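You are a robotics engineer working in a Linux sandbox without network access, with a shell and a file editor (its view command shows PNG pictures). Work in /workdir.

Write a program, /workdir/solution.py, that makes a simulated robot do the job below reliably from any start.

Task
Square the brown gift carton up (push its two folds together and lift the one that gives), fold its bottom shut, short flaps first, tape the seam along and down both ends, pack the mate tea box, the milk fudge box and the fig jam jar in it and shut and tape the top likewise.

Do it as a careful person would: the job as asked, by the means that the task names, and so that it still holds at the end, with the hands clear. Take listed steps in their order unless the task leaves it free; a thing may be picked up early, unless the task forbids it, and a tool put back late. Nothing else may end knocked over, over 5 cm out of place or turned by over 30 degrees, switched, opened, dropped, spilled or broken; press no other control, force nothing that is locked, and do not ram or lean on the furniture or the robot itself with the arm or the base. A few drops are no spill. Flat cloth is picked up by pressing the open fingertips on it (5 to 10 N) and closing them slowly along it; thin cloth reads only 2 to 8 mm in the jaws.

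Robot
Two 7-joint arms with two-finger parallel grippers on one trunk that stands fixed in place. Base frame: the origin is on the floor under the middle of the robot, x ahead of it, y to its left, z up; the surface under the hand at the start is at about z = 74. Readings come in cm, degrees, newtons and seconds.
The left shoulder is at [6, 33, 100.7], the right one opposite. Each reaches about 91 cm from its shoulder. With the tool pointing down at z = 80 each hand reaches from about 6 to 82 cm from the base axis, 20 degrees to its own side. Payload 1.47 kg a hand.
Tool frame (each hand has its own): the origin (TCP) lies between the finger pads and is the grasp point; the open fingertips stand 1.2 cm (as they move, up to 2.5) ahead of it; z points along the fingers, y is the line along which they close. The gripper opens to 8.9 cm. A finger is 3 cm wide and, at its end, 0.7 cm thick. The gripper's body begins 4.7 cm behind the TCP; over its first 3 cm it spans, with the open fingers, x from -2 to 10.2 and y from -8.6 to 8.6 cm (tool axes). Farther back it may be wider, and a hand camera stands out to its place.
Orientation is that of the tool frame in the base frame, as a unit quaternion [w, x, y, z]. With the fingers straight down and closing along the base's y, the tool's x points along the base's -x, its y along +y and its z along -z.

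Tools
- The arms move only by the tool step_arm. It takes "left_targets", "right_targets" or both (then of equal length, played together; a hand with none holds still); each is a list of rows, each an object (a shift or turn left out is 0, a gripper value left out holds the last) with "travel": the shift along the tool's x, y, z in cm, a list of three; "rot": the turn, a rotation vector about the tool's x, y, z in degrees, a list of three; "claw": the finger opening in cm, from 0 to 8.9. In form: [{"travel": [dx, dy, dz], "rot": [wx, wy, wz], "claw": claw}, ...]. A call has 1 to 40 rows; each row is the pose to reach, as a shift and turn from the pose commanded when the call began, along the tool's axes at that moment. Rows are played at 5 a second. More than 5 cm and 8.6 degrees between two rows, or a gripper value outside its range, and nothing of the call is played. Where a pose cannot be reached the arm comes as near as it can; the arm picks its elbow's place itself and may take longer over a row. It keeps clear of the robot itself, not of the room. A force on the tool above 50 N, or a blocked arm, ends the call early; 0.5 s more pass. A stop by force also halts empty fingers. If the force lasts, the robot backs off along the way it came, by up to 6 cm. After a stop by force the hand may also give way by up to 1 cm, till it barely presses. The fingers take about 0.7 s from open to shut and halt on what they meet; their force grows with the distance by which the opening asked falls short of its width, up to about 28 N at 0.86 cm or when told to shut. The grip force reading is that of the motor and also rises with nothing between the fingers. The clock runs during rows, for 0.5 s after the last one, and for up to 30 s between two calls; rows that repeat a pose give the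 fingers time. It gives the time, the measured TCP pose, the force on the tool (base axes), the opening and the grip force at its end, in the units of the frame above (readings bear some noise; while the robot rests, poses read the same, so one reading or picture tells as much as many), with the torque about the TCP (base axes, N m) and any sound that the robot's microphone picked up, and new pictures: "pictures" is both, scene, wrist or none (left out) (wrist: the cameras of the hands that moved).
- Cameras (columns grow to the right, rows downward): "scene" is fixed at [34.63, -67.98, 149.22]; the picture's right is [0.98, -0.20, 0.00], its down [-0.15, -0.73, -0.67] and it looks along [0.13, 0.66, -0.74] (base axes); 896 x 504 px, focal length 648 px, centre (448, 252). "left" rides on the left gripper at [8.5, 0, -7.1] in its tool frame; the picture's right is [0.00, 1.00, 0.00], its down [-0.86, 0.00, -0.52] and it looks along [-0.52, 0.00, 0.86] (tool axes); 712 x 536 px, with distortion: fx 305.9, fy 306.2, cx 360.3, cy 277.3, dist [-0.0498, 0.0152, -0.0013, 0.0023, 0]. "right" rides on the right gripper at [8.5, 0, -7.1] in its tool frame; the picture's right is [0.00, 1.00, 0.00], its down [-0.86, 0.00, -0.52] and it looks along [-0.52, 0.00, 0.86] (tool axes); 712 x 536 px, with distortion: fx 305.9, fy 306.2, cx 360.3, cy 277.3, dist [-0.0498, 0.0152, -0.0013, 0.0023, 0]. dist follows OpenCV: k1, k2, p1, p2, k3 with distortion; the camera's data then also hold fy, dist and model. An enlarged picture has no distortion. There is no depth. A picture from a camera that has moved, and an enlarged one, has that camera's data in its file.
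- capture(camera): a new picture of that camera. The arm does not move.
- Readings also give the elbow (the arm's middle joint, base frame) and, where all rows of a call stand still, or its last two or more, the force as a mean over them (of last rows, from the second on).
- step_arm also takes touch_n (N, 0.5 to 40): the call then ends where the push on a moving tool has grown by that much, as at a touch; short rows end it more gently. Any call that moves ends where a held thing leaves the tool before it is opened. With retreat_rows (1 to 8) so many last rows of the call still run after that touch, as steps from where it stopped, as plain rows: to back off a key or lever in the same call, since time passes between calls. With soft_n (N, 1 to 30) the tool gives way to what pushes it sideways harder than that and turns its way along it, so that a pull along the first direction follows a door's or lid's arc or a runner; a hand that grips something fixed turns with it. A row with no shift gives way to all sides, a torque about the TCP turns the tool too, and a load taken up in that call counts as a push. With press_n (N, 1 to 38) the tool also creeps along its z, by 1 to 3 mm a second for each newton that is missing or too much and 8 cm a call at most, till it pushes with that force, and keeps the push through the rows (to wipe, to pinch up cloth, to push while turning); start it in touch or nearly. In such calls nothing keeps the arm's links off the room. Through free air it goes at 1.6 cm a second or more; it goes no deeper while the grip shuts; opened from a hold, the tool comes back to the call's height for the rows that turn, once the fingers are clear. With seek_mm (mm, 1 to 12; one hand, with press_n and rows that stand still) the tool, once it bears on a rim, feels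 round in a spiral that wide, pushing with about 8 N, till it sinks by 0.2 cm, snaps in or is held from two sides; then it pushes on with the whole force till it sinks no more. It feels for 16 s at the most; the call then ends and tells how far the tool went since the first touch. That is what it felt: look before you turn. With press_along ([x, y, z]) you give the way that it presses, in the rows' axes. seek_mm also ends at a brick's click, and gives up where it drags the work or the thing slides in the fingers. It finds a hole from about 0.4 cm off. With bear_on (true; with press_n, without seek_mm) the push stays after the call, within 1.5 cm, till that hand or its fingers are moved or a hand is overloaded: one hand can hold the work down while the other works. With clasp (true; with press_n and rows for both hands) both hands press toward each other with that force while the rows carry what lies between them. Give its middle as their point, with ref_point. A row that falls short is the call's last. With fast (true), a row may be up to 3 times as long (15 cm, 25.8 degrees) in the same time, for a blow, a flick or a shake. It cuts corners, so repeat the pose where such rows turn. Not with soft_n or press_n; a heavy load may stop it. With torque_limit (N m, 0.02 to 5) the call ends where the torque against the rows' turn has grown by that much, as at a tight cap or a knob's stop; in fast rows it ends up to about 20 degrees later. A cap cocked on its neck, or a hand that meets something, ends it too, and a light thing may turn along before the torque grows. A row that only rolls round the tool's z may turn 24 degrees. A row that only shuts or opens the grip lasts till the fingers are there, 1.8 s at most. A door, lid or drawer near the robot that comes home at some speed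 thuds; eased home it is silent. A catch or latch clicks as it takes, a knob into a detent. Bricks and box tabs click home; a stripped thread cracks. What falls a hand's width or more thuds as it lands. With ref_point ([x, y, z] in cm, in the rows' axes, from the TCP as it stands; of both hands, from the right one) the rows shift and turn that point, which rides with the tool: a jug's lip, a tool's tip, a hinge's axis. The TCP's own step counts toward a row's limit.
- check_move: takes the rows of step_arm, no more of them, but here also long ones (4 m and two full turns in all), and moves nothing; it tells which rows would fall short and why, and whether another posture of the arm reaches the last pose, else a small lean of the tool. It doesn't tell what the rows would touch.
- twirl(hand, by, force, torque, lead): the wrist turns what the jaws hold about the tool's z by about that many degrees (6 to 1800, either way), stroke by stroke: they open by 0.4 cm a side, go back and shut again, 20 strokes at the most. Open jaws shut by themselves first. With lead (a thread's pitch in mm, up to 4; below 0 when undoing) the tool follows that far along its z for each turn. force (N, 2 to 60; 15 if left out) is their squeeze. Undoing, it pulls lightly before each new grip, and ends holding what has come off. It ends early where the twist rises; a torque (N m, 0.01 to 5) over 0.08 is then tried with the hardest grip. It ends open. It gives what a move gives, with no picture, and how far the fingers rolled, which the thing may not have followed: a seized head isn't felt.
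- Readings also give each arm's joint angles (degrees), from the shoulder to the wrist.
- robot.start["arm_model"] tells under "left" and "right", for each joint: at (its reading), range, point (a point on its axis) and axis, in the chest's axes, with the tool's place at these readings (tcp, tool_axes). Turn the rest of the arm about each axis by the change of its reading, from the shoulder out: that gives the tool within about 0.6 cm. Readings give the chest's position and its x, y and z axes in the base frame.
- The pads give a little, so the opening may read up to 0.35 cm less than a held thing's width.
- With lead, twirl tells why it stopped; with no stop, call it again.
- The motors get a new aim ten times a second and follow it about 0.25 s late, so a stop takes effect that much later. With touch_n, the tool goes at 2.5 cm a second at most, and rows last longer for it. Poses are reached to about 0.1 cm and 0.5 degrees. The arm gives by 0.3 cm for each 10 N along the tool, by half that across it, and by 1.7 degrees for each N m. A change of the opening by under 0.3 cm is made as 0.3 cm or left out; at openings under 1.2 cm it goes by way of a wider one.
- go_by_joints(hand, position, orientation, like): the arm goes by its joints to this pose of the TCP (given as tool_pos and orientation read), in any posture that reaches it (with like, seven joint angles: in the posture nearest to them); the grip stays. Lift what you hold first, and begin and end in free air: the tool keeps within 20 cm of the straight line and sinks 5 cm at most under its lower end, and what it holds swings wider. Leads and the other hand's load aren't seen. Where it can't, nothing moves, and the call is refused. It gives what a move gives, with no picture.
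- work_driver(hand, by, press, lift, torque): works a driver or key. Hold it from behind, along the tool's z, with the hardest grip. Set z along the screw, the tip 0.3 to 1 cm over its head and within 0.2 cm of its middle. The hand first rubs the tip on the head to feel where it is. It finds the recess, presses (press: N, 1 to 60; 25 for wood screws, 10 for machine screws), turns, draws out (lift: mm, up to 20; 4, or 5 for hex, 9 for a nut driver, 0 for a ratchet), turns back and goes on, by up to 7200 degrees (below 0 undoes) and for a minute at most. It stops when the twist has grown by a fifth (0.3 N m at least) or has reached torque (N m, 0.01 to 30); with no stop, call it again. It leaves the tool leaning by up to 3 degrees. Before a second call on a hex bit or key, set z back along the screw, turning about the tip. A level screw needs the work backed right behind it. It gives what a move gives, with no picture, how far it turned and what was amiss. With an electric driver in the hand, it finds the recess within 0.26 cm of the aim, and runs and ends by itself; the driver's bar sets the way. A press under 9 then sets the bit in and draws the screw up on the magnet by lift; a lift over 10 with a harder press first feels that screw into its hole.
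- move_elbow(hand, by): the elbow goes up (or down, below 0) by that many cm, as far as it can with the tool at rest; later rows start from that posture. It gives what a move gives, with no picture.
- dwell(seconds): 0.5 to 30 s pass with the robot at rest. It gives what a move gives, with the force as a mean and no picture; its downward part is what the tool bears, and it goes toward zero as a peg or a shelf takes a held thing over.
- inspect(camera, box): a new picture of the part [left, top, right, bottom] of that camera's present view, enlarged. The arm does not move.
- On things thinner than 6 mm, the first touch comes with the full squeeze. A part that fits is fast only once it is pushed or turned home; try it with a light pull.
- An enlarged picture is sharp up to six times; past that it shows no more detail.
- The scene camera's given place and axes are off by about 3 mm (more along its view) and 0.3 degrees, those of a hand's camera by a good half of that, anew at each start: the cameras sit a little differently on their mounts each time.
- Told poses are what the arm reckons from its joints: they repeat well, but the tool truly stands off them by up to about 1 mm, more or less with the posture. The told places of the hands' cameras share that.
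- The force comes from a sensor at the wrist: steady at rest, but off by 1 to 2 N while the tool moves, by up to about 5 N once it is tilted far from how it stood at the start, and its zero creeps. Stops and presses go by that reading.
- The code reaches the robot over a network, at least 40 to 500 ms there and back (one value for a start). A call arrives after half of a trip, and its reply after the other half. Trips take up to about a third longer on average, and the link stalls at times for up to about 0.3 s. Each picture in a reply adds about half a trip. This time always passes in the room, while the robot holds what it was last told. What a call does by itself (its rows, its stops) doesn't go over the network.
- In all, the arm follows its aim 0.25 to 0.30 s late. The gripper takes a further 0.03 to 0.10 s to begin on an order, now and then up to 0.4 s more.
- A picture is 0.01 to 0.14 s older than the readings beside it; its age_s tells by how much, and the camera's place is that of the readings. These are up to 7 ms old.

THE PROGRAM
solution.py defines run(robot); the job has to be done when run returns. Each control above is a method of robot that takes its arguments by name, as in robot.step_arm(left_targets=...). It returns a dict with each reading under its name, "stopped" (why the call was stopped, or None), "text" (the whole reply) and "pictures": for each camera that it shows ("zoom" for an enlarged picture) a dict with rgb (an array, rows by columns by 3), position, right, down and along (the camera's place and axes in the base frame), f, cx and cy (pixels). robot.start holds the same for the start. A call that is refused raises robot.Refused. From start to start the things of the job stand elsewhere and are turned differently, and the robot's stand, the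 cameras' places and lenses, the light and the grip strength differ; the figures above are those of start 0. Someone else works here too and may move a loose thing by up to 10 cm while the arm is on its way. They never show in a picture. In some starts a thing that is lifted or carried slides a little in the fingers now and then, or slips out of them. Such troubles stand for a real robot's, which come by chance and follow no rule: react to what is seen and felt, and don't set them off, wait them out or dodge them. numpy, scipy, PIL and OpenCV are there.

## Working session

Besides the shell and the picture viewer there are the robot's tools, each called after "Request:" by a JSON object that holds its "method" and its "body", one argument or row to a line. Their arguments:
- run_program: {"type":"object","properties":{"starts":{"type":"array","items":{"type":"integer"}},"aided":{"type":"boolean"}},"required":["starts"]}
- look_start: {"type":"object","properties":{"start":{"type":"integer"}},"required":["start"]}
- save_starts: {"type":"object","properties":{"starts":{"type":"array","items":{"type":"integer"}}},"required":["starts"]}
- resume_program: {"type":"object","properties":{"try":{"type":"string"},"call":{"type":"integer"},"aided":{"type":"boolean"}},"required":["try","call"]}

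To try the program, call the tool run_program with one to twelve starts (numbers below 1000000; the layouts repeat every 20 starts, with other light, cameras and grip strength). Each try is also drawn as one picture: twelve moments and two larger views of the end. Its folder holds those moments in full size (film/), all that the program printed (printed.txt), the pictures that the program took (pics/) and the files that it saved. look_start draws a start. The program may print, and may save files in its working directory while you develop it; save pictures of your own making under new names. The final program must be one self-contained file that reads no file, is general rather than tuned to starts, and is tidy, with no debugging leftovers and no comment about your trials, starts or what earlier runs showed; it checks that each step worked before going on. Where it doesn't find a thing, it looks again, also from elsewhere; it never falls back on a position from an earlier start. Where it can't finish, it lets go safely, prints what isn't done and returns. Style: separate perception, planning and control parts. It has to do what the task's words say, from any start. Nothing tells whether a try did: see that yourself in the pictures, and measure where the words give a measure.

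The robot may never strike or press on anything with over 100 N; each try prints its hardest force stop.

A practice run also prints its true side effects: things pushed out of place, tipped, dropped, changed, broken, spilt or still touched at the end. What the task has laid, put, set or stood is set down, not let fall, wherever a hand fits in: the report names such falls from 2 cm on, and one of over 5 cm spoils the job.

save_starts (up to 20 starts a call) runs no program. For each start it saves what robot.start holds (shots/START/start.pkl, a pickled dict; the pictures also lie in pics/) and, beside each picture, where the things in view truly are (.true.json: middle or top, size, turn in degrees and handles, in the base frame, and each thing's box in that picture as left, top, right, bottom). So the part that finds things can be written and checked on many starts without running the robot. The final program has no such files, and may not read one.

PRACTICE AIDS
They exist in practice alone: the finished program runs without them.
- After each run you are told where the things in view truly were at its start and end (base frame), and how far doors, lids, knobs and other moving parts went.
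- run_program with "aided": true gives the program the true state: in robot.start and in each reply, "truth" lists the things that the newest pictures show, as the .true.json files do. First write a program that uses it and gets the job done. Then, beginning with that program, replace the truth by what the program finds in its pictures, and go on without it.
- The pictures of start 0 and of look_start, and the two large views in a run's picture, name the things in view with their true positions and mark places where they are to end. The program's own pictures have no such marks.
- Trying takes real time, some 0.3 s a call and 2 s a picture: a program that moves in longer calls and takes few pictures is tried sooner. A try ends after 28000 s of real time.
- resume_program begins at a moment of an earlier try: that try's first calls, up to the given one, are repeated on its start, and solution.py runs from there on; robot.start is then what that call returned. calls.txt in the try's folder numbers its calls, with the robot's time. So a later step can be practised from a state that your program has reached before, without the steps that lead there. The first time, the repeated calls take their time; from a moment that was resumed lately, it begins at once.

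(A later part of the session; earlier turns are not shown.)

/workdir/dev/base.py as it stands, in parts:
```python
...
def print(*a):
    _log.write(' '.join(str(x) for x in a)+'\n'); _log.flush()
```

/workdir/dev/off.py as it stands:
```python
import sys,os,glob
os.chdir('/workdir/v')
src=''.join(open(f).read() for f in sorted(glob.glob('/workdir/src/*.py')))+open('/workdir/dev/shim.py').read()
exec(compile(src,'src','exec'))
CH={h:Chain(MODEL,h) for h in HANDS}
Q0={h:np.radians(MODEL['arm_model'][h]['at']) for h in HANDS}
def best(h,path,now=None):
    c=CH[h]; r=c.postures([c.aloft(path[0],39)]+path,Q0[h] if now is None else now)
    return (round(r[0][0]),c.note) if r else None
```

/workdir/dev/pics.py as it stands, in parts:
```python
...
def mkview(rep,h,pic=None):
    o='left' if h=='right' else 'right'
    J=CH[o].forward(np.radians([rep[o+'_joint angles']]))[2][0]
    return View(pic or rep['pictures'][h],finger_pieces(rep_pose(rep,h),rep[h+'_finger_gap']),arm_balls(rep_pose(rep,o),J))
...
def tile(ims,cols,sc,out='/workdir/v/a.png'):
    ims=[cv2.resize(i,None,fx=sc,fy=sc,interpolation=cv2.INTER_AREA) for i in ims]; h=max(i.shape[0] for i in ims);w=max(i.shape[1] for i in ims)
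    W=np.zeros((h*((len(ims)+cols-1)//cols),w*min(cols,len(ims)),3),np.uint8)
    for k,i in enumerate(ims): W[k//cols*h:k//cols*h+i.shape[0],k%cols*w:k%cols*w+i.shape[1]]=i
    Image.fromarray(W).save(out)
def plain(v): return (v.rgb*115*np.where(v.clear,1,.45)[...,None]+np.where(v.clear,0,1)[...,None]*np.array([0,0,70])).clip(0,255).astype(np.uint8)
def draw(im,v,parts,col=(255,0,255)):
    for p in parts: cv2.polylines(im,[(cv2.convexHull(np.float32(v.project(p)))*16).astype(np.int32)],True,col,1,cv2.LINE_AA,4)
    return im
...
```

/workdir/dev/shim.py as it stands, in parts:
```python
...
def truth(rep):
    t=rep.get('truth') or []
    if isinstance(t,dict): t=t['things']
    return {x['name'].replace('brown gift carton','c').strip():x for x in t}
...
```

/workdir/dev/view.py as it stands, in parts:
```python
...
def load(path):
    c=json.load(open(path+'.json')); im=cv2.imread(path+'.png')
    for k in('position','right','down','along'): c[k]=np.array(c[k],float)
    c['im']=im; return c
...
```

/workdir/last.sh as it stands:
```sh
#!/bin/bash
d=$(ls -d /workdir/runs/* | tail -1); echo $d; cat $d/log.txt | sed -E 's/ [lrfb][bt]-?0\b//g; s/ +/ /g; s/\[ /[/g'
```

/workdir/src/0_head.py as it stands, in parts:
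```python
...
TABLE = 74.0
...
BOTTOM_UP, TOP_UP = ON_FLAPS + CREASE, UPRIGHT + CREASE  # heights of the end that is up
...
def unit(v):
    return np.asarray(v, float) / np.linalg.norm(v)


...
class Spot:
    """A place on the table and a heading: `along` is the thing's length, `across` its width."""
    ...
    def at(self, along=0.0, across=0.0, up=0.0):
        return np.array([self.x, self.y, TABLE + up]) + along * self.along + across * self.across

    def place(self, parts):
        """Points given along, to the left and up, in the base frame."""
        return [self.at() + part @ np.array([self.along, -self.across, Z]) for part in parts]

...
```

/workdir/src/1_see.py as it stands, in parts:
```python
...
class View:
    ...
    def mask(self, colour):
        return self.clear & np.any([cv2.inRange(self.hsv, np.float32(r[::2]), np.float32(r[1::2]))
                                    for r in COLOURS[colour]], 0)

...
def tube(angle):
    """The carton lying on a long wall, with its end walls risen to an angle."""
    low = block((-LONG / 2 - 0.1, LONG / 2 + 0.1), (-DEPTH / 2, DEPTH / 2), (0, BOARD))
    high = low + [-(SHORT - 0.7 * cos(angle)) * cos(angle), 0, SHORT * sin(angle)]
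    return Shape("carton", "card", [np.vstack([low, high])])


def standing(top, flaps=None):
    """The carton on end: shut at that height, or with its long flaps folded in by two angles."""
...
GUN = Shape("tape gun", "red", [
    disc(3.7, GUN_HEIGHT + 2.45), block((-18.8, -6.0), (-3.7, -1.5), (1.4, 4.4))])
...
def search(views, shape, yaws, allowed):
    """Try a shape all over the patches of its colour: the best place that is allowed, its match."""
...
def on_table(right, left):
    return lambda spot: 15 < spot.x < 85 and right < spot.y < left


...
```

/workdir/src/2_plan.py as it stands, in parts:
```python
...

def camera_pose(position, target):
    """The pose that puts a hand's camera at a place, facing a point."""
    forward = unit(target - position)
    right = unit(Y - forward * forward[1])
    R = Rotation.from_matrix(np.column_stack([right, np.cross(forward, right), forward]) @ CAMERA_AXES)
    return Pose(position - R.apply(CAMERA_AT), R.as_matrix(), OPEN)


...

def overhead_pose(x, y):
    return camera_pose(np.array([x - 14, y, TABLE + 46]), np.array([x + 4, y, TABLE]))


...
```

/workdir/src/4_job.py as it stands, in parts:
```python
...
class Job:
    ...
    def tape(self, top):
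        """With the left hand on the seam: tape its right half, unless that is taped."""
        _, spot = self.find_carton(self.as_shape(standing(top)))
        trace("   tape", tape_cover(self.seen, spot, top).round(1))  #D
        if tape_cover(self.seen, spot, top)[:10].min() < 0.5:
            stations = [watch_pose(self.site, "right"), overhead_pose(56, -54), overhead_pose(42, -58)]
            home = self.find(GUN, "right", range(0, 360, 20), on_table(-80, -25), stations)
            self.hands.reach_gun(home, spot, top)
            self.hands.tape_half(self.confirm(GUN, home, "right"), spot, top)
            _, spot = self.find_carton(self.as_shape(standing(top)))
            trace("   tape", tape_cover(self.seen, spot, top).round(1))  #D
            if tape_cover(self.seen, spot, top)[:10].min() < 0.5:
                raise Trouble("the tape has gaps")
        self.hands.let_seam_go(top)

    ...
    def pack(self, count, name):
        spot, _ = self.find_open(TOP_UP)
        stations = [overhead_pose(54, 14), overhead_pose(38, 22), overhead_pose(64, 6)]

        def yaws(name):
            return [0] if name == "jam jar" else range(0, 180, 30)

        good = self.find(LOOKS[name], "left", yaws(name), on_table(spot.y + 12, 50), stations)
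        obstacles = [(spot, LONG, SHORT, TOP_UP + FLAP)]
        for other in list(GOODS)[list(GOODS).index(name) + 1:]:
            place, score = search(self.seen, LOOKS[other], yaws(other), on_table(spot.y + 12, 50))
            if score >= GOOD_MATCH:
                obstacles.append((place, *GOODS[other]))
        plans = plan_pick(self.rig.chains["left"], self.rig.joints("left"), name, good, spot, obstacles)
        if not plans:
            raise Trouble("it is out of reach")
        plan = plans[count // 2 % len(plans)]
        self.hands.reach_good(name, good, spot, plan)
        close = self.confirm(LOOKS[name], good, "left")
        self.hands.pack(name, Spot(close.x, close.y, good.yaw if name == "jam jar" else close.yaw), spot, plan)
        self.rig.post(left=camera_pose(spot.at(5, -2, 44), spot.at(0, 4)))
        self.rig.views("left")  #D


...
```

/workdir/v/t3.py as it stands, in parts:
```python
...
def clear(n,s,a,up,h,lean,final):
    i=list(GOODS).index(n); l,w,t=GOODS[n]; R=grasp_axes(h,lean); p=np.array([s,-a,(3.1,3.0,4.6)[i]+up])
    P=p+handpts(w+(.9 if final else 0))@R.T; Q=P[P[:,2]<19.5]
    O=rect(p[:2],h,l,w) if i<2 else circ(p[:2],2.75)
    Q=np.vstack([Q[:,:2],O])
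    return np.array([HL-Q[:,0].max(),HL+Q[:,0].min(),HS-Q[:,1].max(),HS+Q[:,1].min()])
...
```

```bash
        rig.shift(14 * Z - 14 * spot.along, "right")
''')
out=out.replace("        self.shorts_folded = set()\n","        self.seen = []\n")
out=out.replace('''            trace("   wall", up, round(press, 2), round(pushed, 1), rig.gap("right"), rig.force("left"))  #D\n''','''            PUSH.append(round(pushed, 1))  #D\n''')
out=out.replace('''            trace("   top", round(along, 1), round(sink, 2), (rig.force("right") - zero).round(1), rig.gap("right"), rig.force("left"))  #D\n''','''            PUSH.append(round(pushed, 1))  #D\n''')
out=out.replace('''        rig.shift(3 * Z, "right", step=1)\n''','''        trace("   pushes", PUSH, rig.gap("right"), rig.force("left")); PUSH.clear()  #D\n        rig.shift(3 * Z, "right", step=1)\n''')
open('/workdir/src/4_job.py','w').write(out)
s=open('/workdir/src/2_plan.py').read()
s=s.replace('''def gun_ferry(grasp, start):''','''def gun_ferry(grasp, spot, top):''').replace("    high = grasp.moved(34 * Z)\n","    high, start = grasp.moved(34 * Z), roller_pose(spot, -18, top + 8, -25)\n")
open('/workdir/src/2_plan.py','w').write(s)
E
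python3 v/edit_job.py; python3 - <<'E'
s=open('/workdir/dev/shim.py').read()
i=s.index('PICS=0;'); j=s.index('MODEL=')
s=s[:i]+'''PICS=0;VERBOSE=0;FIRST=0;LAST=99;CALLS=[0];PUSH=[];TR={};LASTCAP=[None];NK=[0];SITE0=None
import pickle,os,time
def state(rig,tag):
    T={}
    if not(VERBOSE or 'TROUBLE' in tag): return
    for cam in('scene','right','left')[:3 if 'TROUBLE' in tag else PICS]: T.update(truth(rig.robot.capture(camera=cam)))
    trace(tag,'t%.0f call %d'%(rig.reply['time'],CALLS[0]),*['%s F%s g%.2f'%(h[0].upper(),rig.force(h).round(1),rig.gap(h)) for h in HANDS],angles(T))
class Rigged:
    def __init__(s,r): s.r=r; s.start=r.start; s.Refused=r.Refused
    def __getattr__(s,n):
        def f(**k):
            CALLS[0]+=1; rep=getattr(s.r,n)(**k)
            if n=='capture':
                if not LASTCAP[0] or rep['time']-LASTCAP[0]['time']>1.5: TR.clear()
                LASTCAP[0]=rep; TR.update(truth(rep))
            return rep
        return f
def rigged(robot):
    if 'arm_model' not in robot.start: robot.start.update(MODEL)
    return Rigged(robot)
def keep(rig,hand):
    rep=dict(LASTCAP[0]); p=dict(rep['pictures'][hand]); p['rgb']=cv2.imencode('.png',np.ascontiguousarray(p['rgb']))[1]
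    rep.update(rig.reply); rep['truth']=LASTCAP[0].get('truth'); rep['pictures']={hand:p}; rep['hand']=hand; NK[0]+=1
    with open('looks.pkl','ab') as f: pickle.dump(rep,f)
def report(name,found,scores):
    sp,extra=found if isinstance(found,tuple) else (found,'')
    e=''; T=TR
    if sp is not None:
        if 'carton' in name and 'c' in T:
            c=T['c']; t=Spot(*c['centre'][:2],c['yaw'])
            if c['tilt']>45: t=min((Spot(*t.at(0,k*8.7)[:2],t.yaw) for k in(1,-1)),key=sp.distance)
            elif c['centre'][2]>80 and 'c back wall' in T: t=Spot(*T['c back wall']['centre'][:2],t.yaw)
            e='%.2f %.2f %.1f '%(sp.x-t.x,sp.y-t.y,(sp.yaw-t.yaw+90)%180-90)+' '.join(a for a in angles(T).split('|')[0].split() if int(a[2:]) not in(-1,0,1,89,90,91))
        for k,t in T.items():
            if name.replace('close ','') in k and 'carton' not in name:
                t=Spot(*t['centre'][:2],t['yaw'])
                if 'gun' in k: t=Spot(*t.at(3.5,-1)[:2],t.yaw)
                e='%.2f %.2f %.1f'%(sp.x-t.x,sp.y-t.y,(sp.yaw-t.yaw+90)%180-90)
    trace('   #%d'%NK[0],name,sp,np.round(extra) if len(np.ravel(extra)) and not isinstance(extra,str) else '',np.round(scores,2),'err',e)
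'''+s[j:]
open('/workdir/dev/shim.py','w').write(s)
E
cat > mk.sh <<'E'
# usage: sh mk.sh "VERBOSE=1;FIRST=3;SITE=Spot(..)"   (dev build)
cd /workdir; (cat src/*.py dev/shim.py; echo "$1") > solution.py; python3 -m py_compile solution.py
E
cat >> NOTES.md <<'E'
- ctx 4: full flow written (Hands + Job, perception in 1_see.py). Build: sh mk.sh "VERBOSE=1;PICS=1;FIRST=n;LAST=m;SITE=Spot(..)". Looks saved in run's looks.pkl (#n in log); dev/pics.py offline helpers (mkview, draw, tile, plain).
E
sh mk.sh "VERBOSE=0"; cat > v/t2.py <<'E'
exec(open('/workdir/dev/pics.py').read())
for h in HANDS:
    for site in(SITE,Spot(38,-15,90),Spot(50,-21,90)):
        for n in(0,9,-6): P=watch_pose(site,h,n); print(h,P.p.round(),best(h,[P])[0],end=' | ')
        print()
for h,P in(('right',overhead_pose(56,-54)),('right',overhead_pose(42,-58)),('left',overhead_pose(54,14)),('left',overhead_pose(38,22)),('left',overhead_pose(64,6)),('left',camera_pose(Spot(50,-21,90).at(5,-2,44),Spot(50,-21,90).at(0,4)))): print(h,P.p.round(),best(h,[P]))
for s in range(20):
    d,T=shot(s); o=''
    for n,k in NAMES.items():
        VERBOSE=0; t0=time.time()
        g=Spot(*T[k]['centre'][:2],T[k]['yaw']); site=Spot(47,-19,90)
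        pl=plan_pick(CH['left'],Q0['left'],n,g,site,[(site,LONG,SHORT,19)])
        if not pl: o+=' NONE'; continue
        h=g.yaw+pl[0][0]; gr=good_grasp(n,g,h)
        b=best('left',[gr.moved(9*Z),gr]+good_ferry(CH['left'],n,g,h,site,pl[0][1])+stow_path(n,site))
        o+=' | h%4d %2d %s (%d) %.1fs'%(h%360,pl[0][1],b and b[0],len(pl),time.time()-t0)
    print(s,o)
E
python3 v/t2.py
```

```text
left [ 42.   8. 117.] -11 | left [ 42.  -1. 117.] -17 | left [ 42.  14. 117.] -11 | 
left [ 34.  11. 117.] -7 | left [ 34.   2. 117.] -5 | left [ 34.  17. 117.] -8 | 
left [ 46.   5. 117.] -16 | left [ 46.  -4. 117.] -22 | left [ 46.  11. 117.] -14 | 
right [ 42. -44. 117.] -12 | right [ 42. -35. 117.] -18 | right [ 42. -50. 117.] -11 | 
right [ 34. -41. 117.] -10 | right [ 34. -32. 117.] -12 | right [ 34. -47. 117.] -10 | 
right [ 46. -47. 117.] -11 | right [ 46. -38. 117.] -20 | right [ 46. -53. 117.] -12 | 
right [ 49. -54. 112.] (-27, '[-17.   0.  -1.   0.   0.  -0.  -5.   0.] dip0 [-16.  -4.  -8.  93.  -4. 100. 156.] [-16.  10.  -9.  79.  -3. 100. 155.]')
right [ 35. -58. 112.] (-10, '[ 0.  0.  0.  0.  0. -0. -6.  0.] dip0 [-24. -11. -11. 100.  -8.  98. 145.] [-24. -11. -11. 103.  -8.  96. 145.]')
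left [ 47.  14. 112.] (-18, '[  0.   0.  -2.  -1.   0.  -0. -11.   0.] dip0 [ 122.  -35.  -70.   91.  -26.  107. -129.] [ 134.  -34.  -83.   85.  -27.  105. -132.]')
left [ 31.  22. 112.] (-5, '[-1.  0. -1.  0.  0. -0. -2.  0.] dip0 [  53.  -33.  -21.  116.   -6.  103. -146.] [  52.  -34.  -21.  119.   -6.  101. -146.]')
left [ 57.   6. 112.] None
left [ 53. -17. 108.] None
0  | h 206  1 -15 (2) 0.8s | h 244  1 -12 (2) 0.6s | h 270  1 -10 (15) 2.9s
1  | h 312  1 -10 (2) 0.6s | h 342 -1 -12 (2) 0.6s | h 180  1 -18 (6) 2.9s
2  | h 236  1 -10 (2) 0.7s | h 238  1 -11 (2) 0.6s | h 180  1 -9 (14) 2.7s
3  | h  20  1 -11 (2) 0.6s | h 288  1 -11 (2) 0.5s | h 210  1 -9 (14) 2.7s
4  | h 276  1 -10 (3) 0.6s | h 268  1 -11 (2) 0.5s | h 210  1 -10 (13) 2.6s
5  | h 308  1 -10 (2) 0.5s | h 212  1 -11 (2) 0.5s | h 210  1 -9 (14) 2.8s
6  | h 295  1 -10 (2) 0.7s | h 275  1 -12 (2) 0.6s | h 240  1 -10 (13) 2.8s
7  | h 184  1 -33 (2) 0.7s | h 185  1 -27 (1) 0.7s | h 210  1 -9 (14) 3.2s
8  | h 198  1 -10 (2) 0.8s | h 330 -1 -25 (3) 0.8s | h 210  1 -9 (13) 3.2s
9  | h 273  1 -10 (2) 0.7s | h 332 -1 -12 (2) 0.7s | h 330  1 -17 (14) 3.4s
10  | h 326  1 -10 (2) 0.7s | h 265  1 -11 (2) 0.7s | h 330  1 -9 (15) 3.4s
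11  | h 316  1 -11 (3) 0.7s | h 187  1 -12 (3) 0.8s | h 240  1 -9 (14) 3.5s
12  | h 209  1 -10 (2) 0.7s | h 106 -1 -14 (2) 0.8s | h 240  1 -10 (12) 3.4s
13  | h 241  1 -10 (2) 0.9s | h 343 -1 -12 (2) 0.7s | h   0  1 -9 (14) 3.6s
14  | h 354  1 -12 (2) 0.8s | h 128 -1 -15 (2) 0.8s | h 240  1 -9 (14) 3.3s
15  | h 287  1 -10 (2) 0.8s | h   9 -1 -17 (3) 0.7s | h 270  1 -9 (15) 3.4s
16  | h   4  1 -10 (3) 0.7s | h 352 -1 -12 (3) 0.7s | h 210  1 -9 (14) 3.4s
17  | h 284  1 -10 (2) 0.8s | h   8 -1 -13 (3) 0.7s | h 180  1 -9 (14) 3.5s
18  | h 262  1 -10 (2) 0.8s | h 325 -1 -12 (2) 0.7s | h 330  1 -10 (15) 3.3s
19  | h  64  1 -27 (2) 0.7s | h 300  1 -12 (2) 0.7s | h   0  1 -11 (15) 3.6s
```

```bash
cd /workdir; python3 - <<'E'
s=open('src/2_plan.py').read()
s=s.replace('''def camera_pose(position, target):
    """The pose that puts a hand's camera at a place, facing a point."""
    forward = unit(target - position)
    right = unit(Y - forward * forward[1])
''','''def camera_pose(position, target, side=Y):
    """The pose that puts a hand's camera at a place, facing a point, its right toward a side."""
    forward = unit(target - position)
    right = unit(side - forward * (forward @ side))
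''')
s=s.replace('''def overhead_pose(x, y):
''','''def peek_pose(x, y):
    """Straight down on a place, with the hand on the robot's side of its camera."""
    return camera_pose(np.array([x, y, TABLE + 40]), np.array([x - 3, y - 3, TABLE]), -Y)


def overhead_pose(x, y):
''')
open('src/2_plan.py','w').write(s)
s=open('src/4_job.py').read()
s=s.replace("overhead_pose(64, 6)]","peek_pose(64, 8)]").replace("camera_pose(spot.at(5, -2, 44), spot.at(0, 4))","peek_pose(spot.x, spot.y + 2)").replace("overhead_pose(56, -54), overhead_pose(42, -58)","overhead_pose(46, -56), peek_pose(58, -54)")
open('src/4_job.py','w').write(s)
E
cat > v/t2.py <<'E'
exec(open('/workdir/dev/pics.py').read())
for h,P in(('right',peek_pose(58,-54)),('right',overhead_pose(46,-56)),('left',peek_pose(64,8)),('left',peek_pose(50,-19)),('left',peek_pose(38,-13))): print(h,P.p.round(),best(h,[P]))
E
python3 v/t2.py; sh mk.sh "VERBOSE=0"
```

```text
right [ 54. -55. 104.] (-7, '[ 0.  0.  0.  0.  0. -0. -5.  0.] dip0 [ 16. -14. -39. 111.  -2.  53. -24.] [ 17. -12. -41. 125.  -0.  39. -27.]')
right [ 39. -56. 112.] (-15, '[ 0.  0.  0.  0.  0. -0. -9.  0.] dip0 [-65.  -7.  31.  96.  -2.  99. 145.] [-65.  -8.  31.  99.  -2.  96. 145.]')
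left [ 60.   7. 104.] (-5, '[ 0.  0. -0.  0.  0. -0. -3.  0.] dip0 [ 41.  -4. -12. 105. -13.  55.  35.] [ 40.   5. -13. 109. -12.  41.  37.]')
left [ 46. -20. 104.] (-6, '[ 0.  0. -2.  0.  0. -0. -2.  0.] dip0 [ 60.  -5.  -1. 103. -23.  66.  67.] [ 60.  23.  -1.  82. -24.  59.  70.]')
left [ 34. -14. 104.] (-5, '[ 0.  0. -0.  0.  0. -0. -2.  0.] dip0 [ 63.  -5.   5. 103. -24.  70.  76.] [ 63.   2.   5. 109. -28.  58.  82.]')
```

Request:
{"method": "run_program", "body": {
  "starts": [3],
  "aided": true
}}

```text
start 3: the program crashed; ended at 18 s after 12 calls; force stops 0; side effects: none; picture: runs/034_start3/film.png
truly, at the start (base frame, cm): brown gift carton middle [41.0, -14.7, 74.2], turned -81.0 degrees; mate tea box middle [34.6, 9.1, 76.0], turned 20.0 degrees; brown gift carton inside top [36.6, -15.4, 82.8], turned -81.0 degrees; milk fudge box middle [56.4, 11.9, 75.5], turned -72.0 degrees; fig jam jar middle [46.4, 11.6, 77.0], turned 8.0 degrees; brown gift carton left wall middle [40.5, -11.2, 74.9], turned to 2.0 degrees (shut 90.0, open 0.0); brown gift carton back wall middle [43.6, -31.5, 75.2], turned to 178.0 degrees (shut 90.0, open 0.0); brown gift carton left bottom flap middle [31.6, -12.6, 74.9], turned to 0.0 degrees (shut 90.0, open 0.0); brown gift carton left top flap middle [49.3, -9.9, 74.9], turned to 0.0 degrees (shut 90.0, open 0.0); brown gift carton front bottom flap middle [31.7, -16.2, 74.2], turned to 0.0 degrees (shut 90.0, open 0.0); brown gift carton front top flap middle [50.3, -13.3, 74.2], turned to 0.0 degrees (shut 90.0, open 0.0); brown gift carton back bottom flap middle [34.3, -33.0, 75.2], turned to 0.0 degrees (shut 90.0, open 0.0); brown gift carton back top flap middle [52.9, -30.1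, 75.2], turned to 0.0 degrees (shut 90.0, open 0.0); brown gift carton right wall middle [44.2, -35.0, 74.5], turned to 2.0 degrees (shut 90.0, open 0.0); brown gift carton right bottom flap middle [35.3, -36.4, 74.5], turned to -0.0 degrees (shut 90.0, open 0.0); brown gift carton right top flap middle [53.0, -33.6, 74.5], turned to -0.0 degrees (shut 90.0, open 0.0)
truly, at the end (base frame, cm): brown gift carton middle [41.0, -14.7, 74.2], turned -81.0 degrees; mate tea box middle [34.6, 9.1, 76.0], turned 20.0 degrees; brown gift carton inside top [36.6, -15.4, 82.8], turned -81.0 degrees; milk fudge box middle [56.4, 11.9, 75.5], turned -72.0 degrees; fig jam jar middle [46.4, 11.6, 77.0], turned 8.0 degrees; red tape gun middle [42.9, -58.6, 76.9], turned 10.0 degrees; brown gift carton right wall middle [44.2, -35.0, 74.5], turned to 2.0 degrees (shut 90.0, open 0.0); brown gift carton right bottom flap middle [35.3, -36.4, 74.5], turned to -0.0 degrees (shut 90.0, open 0.0); brown gift carton back wall middle [43.6, -31.5, 75.2], turned to 178.0 degrees (shut 90.0, open 0.0); brown gift carton back bottom flap middle [34.3, -33.0, 75.2], turned to 0.0 degrees (shut 90.0, open 0.0)
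truly, parts that move: brown gift carton left wall turns from 90 (shut) to 0 (open) degrees: 2 at the start, 2 to 2 on the way, 2 at the end; brown gift carton back wall turns from 90 (shut) to 0 (open) degrees: 178 at the start, 178 to 178 on the way, 178 at the end; brown gift carton left bottom flap turns from 90 (shut) to 0 (open) degrees: 0 at the start, 0 to 0 on the way, 0 at the end; brown gift carton left top flap turns from 90 (shut) to 0 (open) degrees: 0 at the start, 0 to 0 on the way, 0 at the end; brown gift carton front bottom flap turns from 90 (shut) to 0 (open) degrees: 0 at the start, 0 to 0 on the way, 0 at the end; brown gift carton front top flap turns from 90 (shut) to 0 (open) degrees: 0 at the start, 0 to 0 on the way, 0 at the end; brown gift carton back bottom flap turns from 90 (shut) to 0 (open) degrees: 0 at the start, 0 to 0 on the way, 0 at the end; brown gift carton back top flap turns from 90 (shut) to 0 (open) degrees: 0 at the start, 0 to 0 on the way, 0 at the end
Traceback (most recent call last):
  File "solution.py", line 1506, in run
    Job(robot).run()
    ~~~~~~~~~~~~~~^^
  File "solution.py", line 1308, in run
    while steps and self.attempt(*steps[0]):
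                    ~~~~~~~~~~~~^^^^^^^^^^^
  File "solution.py", line 1322, in attempt
    step(count, *arguments)
    ~~~~^^^^^^^^^^^^^^^^^^^
  File "solution.py", line 1394, in square_up
    _, (spot, angle) = self.find_carton(*states)
                       ~~~~~~~~~~~~~~~~^^^^^^^^^
  File "solution.py", line 1340, in find_carton
    self.seen = self.rig.views(*self.watch(nearer))
                ~~~~~~~~~~~~~~^^^^^^^^^^^^^^^^^^^^^
  File "solution.py", line 905, in views
    picture = self.robot.capture(camera=hand)["pictures"][hand]
              ~~~~~~~~~~~~~~~~~~^^^^^^^^^^^^^
  File "solution.py", line 1534, in f
    if not LASTCAP[0] or rep['time']-LASTCAP[0]['time']>1.5: TR.clear()
                         ~~~^^^^^^^^
KeyError: 'time'
```

```bash
cd /workdir; ./last.sh | cut -c1-200; tail -5 $(ls -d runs/* | tail -1)/printed.txt
```

```text
/workdir/runs/034_start3
== square the carton up t0 call 0
              ~~~~~~~~~~~~~~~~~~^^^^^^^^^^^^^
  File "solution.py", line 1534, in f
    if not LASTCAP[0] or rep['time']-LASTCAP[0]['time']>1.5: TR.clear()
                         ~~~^^^^^^^^
KeyError: 'time'
```

```bash
cd /workdir; wc -l src/*; grep -hE "^\s*(def|class) " src/*.py | awk '{print $2}' | cut -d'(' -f1 | sort | uniq -d; python3 - <<'E'
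s=open('dev/shim.py').read()
s=s.replace("""                if not LASTCAP[0] or rep['time']-LASTCAP[0]['time']>1.5: TR.clear()
                LASTCAP[0]=rep; TR.update(truth(rep))
""","""                if s.moved: TR.clear()
                LASTCAP[0]=rep; TR.update(truth(rep))
            s.moved=n!='capture'
""").replace("s.r=r; s.start","s.moved=1; s.r=r; s.start")
open('dev/shim.py','w').write(s)
E
sh mk.sh "VERBOSE=0"
```

```text
  104 src/0_head.py
  269 src/1_see.py
  381 src/2_plan.py
  170 src/3_control.py
  582 src/4_job.py
 1506 total
__init__
find
pack
poses
run
square_up
```

Request:
{"method": "run_program", "body": {
  "starts": [3],
  "aided": true
}}

```text
start 3: the program ran to its end; ended at 469 s after 288 calls; force stops 0; side effects: none; picture: runs/035_start3/film.png
truly, at the start (base frame, cm): brown gift carton middle [41.0, -14.7, 74.2], turned -81.0 degrees; mate tea box middle [34.6, 9.1, 76.0], turned 20.0 degrees; brown gift carton inside top [36.6, -15.4, 82.8], turned -81.0 degrees; milk fudge box middle [56.4, 11.9, 75.5], turned -72.0 degrees; fig jam jar middle [46.4, 11.6, 77.0], turned 8.0 degrees; brown gift carton left wall middle [40.5, -11.2, 74.9], turned to 2.0 degrees (shut 90.0, open 0.0); brown gift carton back wall middle [43.6, -31.5, 75.2], turned to 178.0 degrees (shut 90.0, open 0.0); brown gift carton left bottom flap middle [31.6, -12.6, 74.9], turned to 0.0 degrees (shut 90.0, open 0.0); brown gift carton left top flap middle [49.3, -9.9, 74.9], turned to 0.0 degrees (shut 90.0, open 0.0); brown gift carton front bottom flap middle [31.7, -16.2, 74.2], turned to 0.0 degrees (shut 90.0, open 0.0); brown gift carton front top flap middle [50.3, -13.3, 74.2], turned to 0.0 degrees (shut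 90.0, open 0.0); brown gift carton back bottom flap middle [34.3, -33.0, 75.2], turned to 0.0 degrees (shut 90.0, open 0.0); brown gift carton back top flap middle [52.9, -30.1, 75.2], turned to 0.0 degrees (shut 90.0, open 0.0); brown gift carton right wall middle [44.2, -35.0, 74.5], turned to 2.0 degrees (shut 90.0, open 0.0); brown gift carton right bottom flap middle [35.3, -36.4, 74.5], turned to -0.0 degrees (shut 90.0, open 0.0); brown gift carton right top flap middle [53.0, -33.6, 74.5], turned to -0.0 degrees (shut 90.0, open 0.0)
truly, at the end (base frame, cm): brown gift carton middle [37.5, -21.4, 87.6], turned -90.0 degrees; mate tea box middle [34.6, 9.1, 76.0], turned 20.0 degrees; brown gift carton inside top [46.2, -21.4, 92.1], turned -90.0 degrees; milk fudge box middle [56.4, 11.9, 75.5], turned -72.0 degrees; fig jam jar middle [46.4, 11.6, 77.0], turned 8.0 degrees; brown gift carton right bottom flap middle [46.3, -29.4, 92.4], turned to 88.4 degrees (shut 90.0, open 0.0); brown gift carton left bottom flap middle [46.2, -13.7, 92.4], turned to 88.4 degrees (shut 90.0, open 0.0); brown gift carton right wall middle [46.2, -33.8, 87.6], turned to 88.8 degrees (shut 90.0, open 0.0); brown gift carton left wall middle [46.3, -9.4, 87.6], turned to 88.8 degrees (shut 90.0, open 0.0); brown gift carton front bottom flap middle [41.0, -21.4, 95.3], turned to 53.0 degrees (shut 90.0, open 0.0); brown gift carton back bottom flap middle [51.5, -21.8, 95.3], turned to 53.0 degrees (shut 90.0, open 0.0); brown gift carton right top flap middle [46.2, -33.8, 78.7], turned to -0.0 degrees (shut 90.0, open 0.0); brown gift carton back wall middle [54.9, -21.8, 87.6], turned to 91.2 degrees (shut 90.0, open 0.0); brown gift carton left top flap middle [46.3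, -9.4, 78.7], turned to -0.0 degrees (shut 90.0, open 0.0); red tape gun middle [42.9, -58.6, 76.9], turned 10.0 degrees
truly, parts that move: brown gift carton left wall turns from 90 (shut) to 0 (open) degrees: 2 at the start, 2 to 131.3 on the way, 88.8 at the end; brown gift carton back wall turns from 90 (shut) to 0 (open) degrees: 178 at the start, 48.7 to 178 on the way, 91.2 at the end; brown gift carton left bottom flap turns from 90 (shut) to 0 (open) degrees: 0 at the start, 0 to 116.1 on the way, 88.4 at the end; brown gift carton left top flap turns from 90 (shut) to 0 (open) degrees: 0 at the start, 0 to 0 on the way, -0 at the end; brown gift carton front bottom flap turns from 90 (shut) to 0 (open) degrees: 0 at the start, 0 to 90.3 on the way, 53 at the end; brown gift carton front top flap turns from 90 (shut) to 0 (open) degrees: 0 at the start, -0.8 to 2.1 on the way, 0.4 at the end; brown gift carton back bottom flap turns from 90 (shut) to 0 (open) degrees: 0 at the start, -0.1 to 90.3 on the way, 53 at the end; brown gift carton back top flap turns from 90 (shut) to 0 (open) degrees: 0 at the start, 0 to 2.6 on the way, 1.3 at the end
Trying to shut the bottom and tape one half: the tape gun is not found
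Trying to shut the bottom and tape one half: the tape gun is not found
Trying to shut the bottom and tape one half: the tape gun is not found
Trying to shut the bottom and tape one half: the tape gun is not found
Trying to shut the bottom and tape one half: the tape gun is not found
Not done: shut the bottom and tape one half; turn the carton round for the bottom's other half; tape the bottom's other half; lay it on its side; set it upright; pack the tea box; pack the fudge box; pack the jam jar; shut the top and tape one half; turn the carton round for the top's other half; tape the top's other half
```

```bash
cd /workdir; ./last.sh | cut -c1-200; tail -5 $(ls -d runs/* | tail -1)/printed.txt
```

```text
/workdir/runs/035_start3
== square the carton up t0 call 0
 #2 carton (40.82 -15.12 98.4) 4.0 [0.78] err -0.18 -0.42 -0.6 RW2 BW178
 site (46.00 -21.00 90.0) (19.0, 64.0, -52.5, 6.0)
 #4 close carton (41.06 -14.88 99.6) [0.46] err 0.06 -0.18 0.6 RW2 BW178 LW2
 squeezed -0.68 19.0
 #6 carton (42.81 -26.75 98.3) 84.0 [0.67 0.32] err -0.19 -0.25 0.3 RW85 BW95 LW85
== stand it bottom up t86 call 48
 #8 carton (42.81 -26.74 98.3) 84.0 [0.67 0.41] err -0.19 -0.24 0.3 RW85 BW95 LW85
 squeezed -0.36 8.1
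 set down [array([0.21, 0.44, 0.03]), array([0.11, -0.56, -0. ])] [0.5 0.7 1.3] [-0.3 -1.6 -0.3]
 #10 carton (46.14 -19.30 89.8) 82.0 [0.66 0.52] err -0.16 -0.20 -0.2 RW83 BW97 LW83
 squeezed -0.30 8.1
 set down [array([0.25, 0.5 , 0.32]), array([0.02, -0.53, 0.37])] [1.2 0.4 1.6] [-0.6 -1.9 0.8]
 #12 carton (45.76 -21.38 89.5) [4. -4.] [0.42 0.62] err -0.23 -0.23 0.5 
== shut the bottom and tape one half t194 call 116
 #14 carton (45.79 -21.38 89.5) [3. -4.] [0.62] err -0.21 -0.23 0.5 
 #15 carton (45.85 -21.84 88.3) [0.71] err -0.55 -0.54 -1.7 bt2
 tape [0. 0. 0. 0. 0. 0. 0. 0. 0. 0. 0. 0. 0. 0. 0.]
 #16 tape gun (46.12 -57.05 69.1) [0.46] err 
 #17 tape gun (46.06 -57.07 302.5) [0.44] err 
 #18 tape gun (46.67 -57.00 266.1) [0.54] err 
TROUBLE the tape gun is not found t314 call 178 L F[-0.5 1.6 10.8] g0.00 R F[-0.3 0. 0.2] g8.87 RW89 BW91 LW89 lb90 rb90 fb90 bb90 ft-1 bt2 | [37.7, -21.3, 87.6] y-90.0 t90
== shut the bottom and tape one half t322 call 180
 #19 carton (45.83 -21.85 88.4) [0.7] err -0.57 -0.55 -1.6 
 tape [0. 0. 0. 0. 0. 0. 0. 0. 0. 0. 0. 0. 0. 0. 0.]
 #20 tape gun (46.11 -57.02 66.9) [0.46] err 
 #21 tape gun (46.06 -57.09 310.8) [0.44] err 
 #22 tape gun (46.68 -57.00 269.1) [0.54] err 
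TROUBLE the tape gun is not found t347 call 202 L F[-0.5 1.2 10.5] g0.00 R F[-0.1 -0.1 0.4] g8.87 RW89 BW91 LW89 lb90 rb90 fb90 bb90 ft-1 bt2 | [37.7, -21.3, 87.6] y-90.0 t90
== shut the bottom and tape one half t354 call 204
 #23 carton (45.85 -21.81 88.5) [0.71] err -0.55 -0.51 -1.5 
 tape [0. 0. 0. 0. 0. 0. 0. 0. 0. 0. 0. 0. 0. 0. 0.]
 #24 tape gun (46.13 -57.02 71.6) [0.47] err 
 #25 tape gun (46.06 -57.07 312.7) [0.44] err 
 #26 tape gun (46.70 -56.97 267.3) [0.54] err 
TROUBLE the tape gun is not found t379 call 226 L F[-0.6 0.9 10.6] g0.00 R F[-0.4 -0.1 0.1] g8.87 RW89 BW91 LW89 lb90 rb90 fb90 bb90 bt2 | [37.7, -21.4, 87.6] y-90.0 t90
== shut the bottom and tape one half t386 call 228
 #27 carton (45.83 -21.90 88.5) [0.7] err -0.57 -0.50 -1.5 
 tape [0. 0. 0. 0. 0. 0. 0. 0. 0. 0. 0. 0. 0. 0. 0.]
 #28 tape gun (46.12 -57.04 72.5) [0.46] err 
 #29 tape gun (46.04 -57.08 331.5) [0.44] err 
 #30 tape gun (46.69 -56.97 268.7) [0.54] err 
TROUBLE the tape gun is not found t411 call 250 L F[-0.6 0.7 10.6] g0.00 R F[0. -0.2 0.2] g8.87 RW89 BW91 LW89 lb90 rb90 fb90 bb90 bt2 | [37.7, -21.4, 87.6] y-90.0 t90
== shut the bottom and tape one half t418 call 252
 #31 carton (45.81 -21.87 88.5) [0.71] err -0.59 -0.47 -1.5 
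 tape [0. 0. 0. 0. 0. 0. 0. 0. 0. 0. 0. 0. 0. 0. 0.]
 #32 tape gun (46.10 -57.03 67.8) [0.47] err 
 #33 tape gun (46.07 -57.08 263.9) [0.44] err 
 #34 tape gun (46.69 -57.00 266.5) [0.54] err 
TROUBLE the tape gun is not found t444 call 274 L F[-0.3 -0.5 10.5] g0.00 R F[-0.4 0. 0.2] g8.87 RW89 BW91 LW89 lb90 rb90 fb90 bb90 bt2 | [37.6, -21.4, 87.6] y-90.0 t90
Trying to shut the bottom and tape one half: the tape gun is not found
Trying to shut the bottom and tape one half: the tape gun is not found
Trying to shut the bottom and tape one half: the tape gun is not found
Trying to shut the bottom and tape one half: the tape gun is not found
Not done: shut the bottom and tape one half; turn the carton round for the bottom's other half; tape the bottom's other half; lay it on its side; set it upright; pack the tea box; pack the fudge box; pack the jam jar; shut the top and tape one half; turn the carton round for the top's other half; tape the top's other half
```

```bash
cd /workdir; cat >> dev/pics.py <<'E'
def looks(run):
    d=sorted(glob.glob('/workdir/runs/%03d_*'%run))[0]; L=[None]
    with open(d+'/looks.pkl','rb') as f:
        while True:
            try: L.append(pickle.load(f))
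            except EOFError: return L
def lv(rep):
    h=rep['hand']; p=dict(rep['pictures'][h]); p['rgb']=cv2.imdecode(p['rgb'],1); return mkview(rep,h,p)
def over(v,col,parts=None):
    im=plain(v); m=v.mask(col); im[m]=(im[m]*.5+np.array([0,120,0])).astype(np.uint8)
    return draw(im,v,parts or [])
E
cat > v/t2.py <<'E'
exec(open('/workdir/dev/pics.py').read())
L=looks(35); ims=[]
for n,sh,sp in((3,tube(2),Spot(41.06,-14.88,99.6)),(4,tube(2),Spot(41.06,-14.88,99.6)),(5,tube(84),Spot(42.81,-26.75,98.3)),(13,standing(BOTTOM_UP,(3,-4)),Spot(45.79,-21.38,89.5)),(14,standing(BOTTOM_UP,(3,-4)),Spot(45.79,-21.38,89.5)),(15,standing(BOTTOM_UP),Spot(45.85,-21.84,88.3))):
    ims.append(over(lv(L[n]),'card',sp.place(sh.parts)))
tile(ims,3,.8)
for n in(16,17,18):
    t0=time.time(); print(search([lv(L[n])],GUN,range(0,360,6),on_table(-80,-25)),time.time()-t0)
E
python3 v/t2.py
```

```text
((46.12 -57.05 10.5), 0.8579807281494141) 0.5949685573577881
((46.07 -57.09 10.6), 0.857438325881958) 0.4184238910675049
((46.66 -57.03 10.6), 0.7888606786727905) 0.40543031692504883
```

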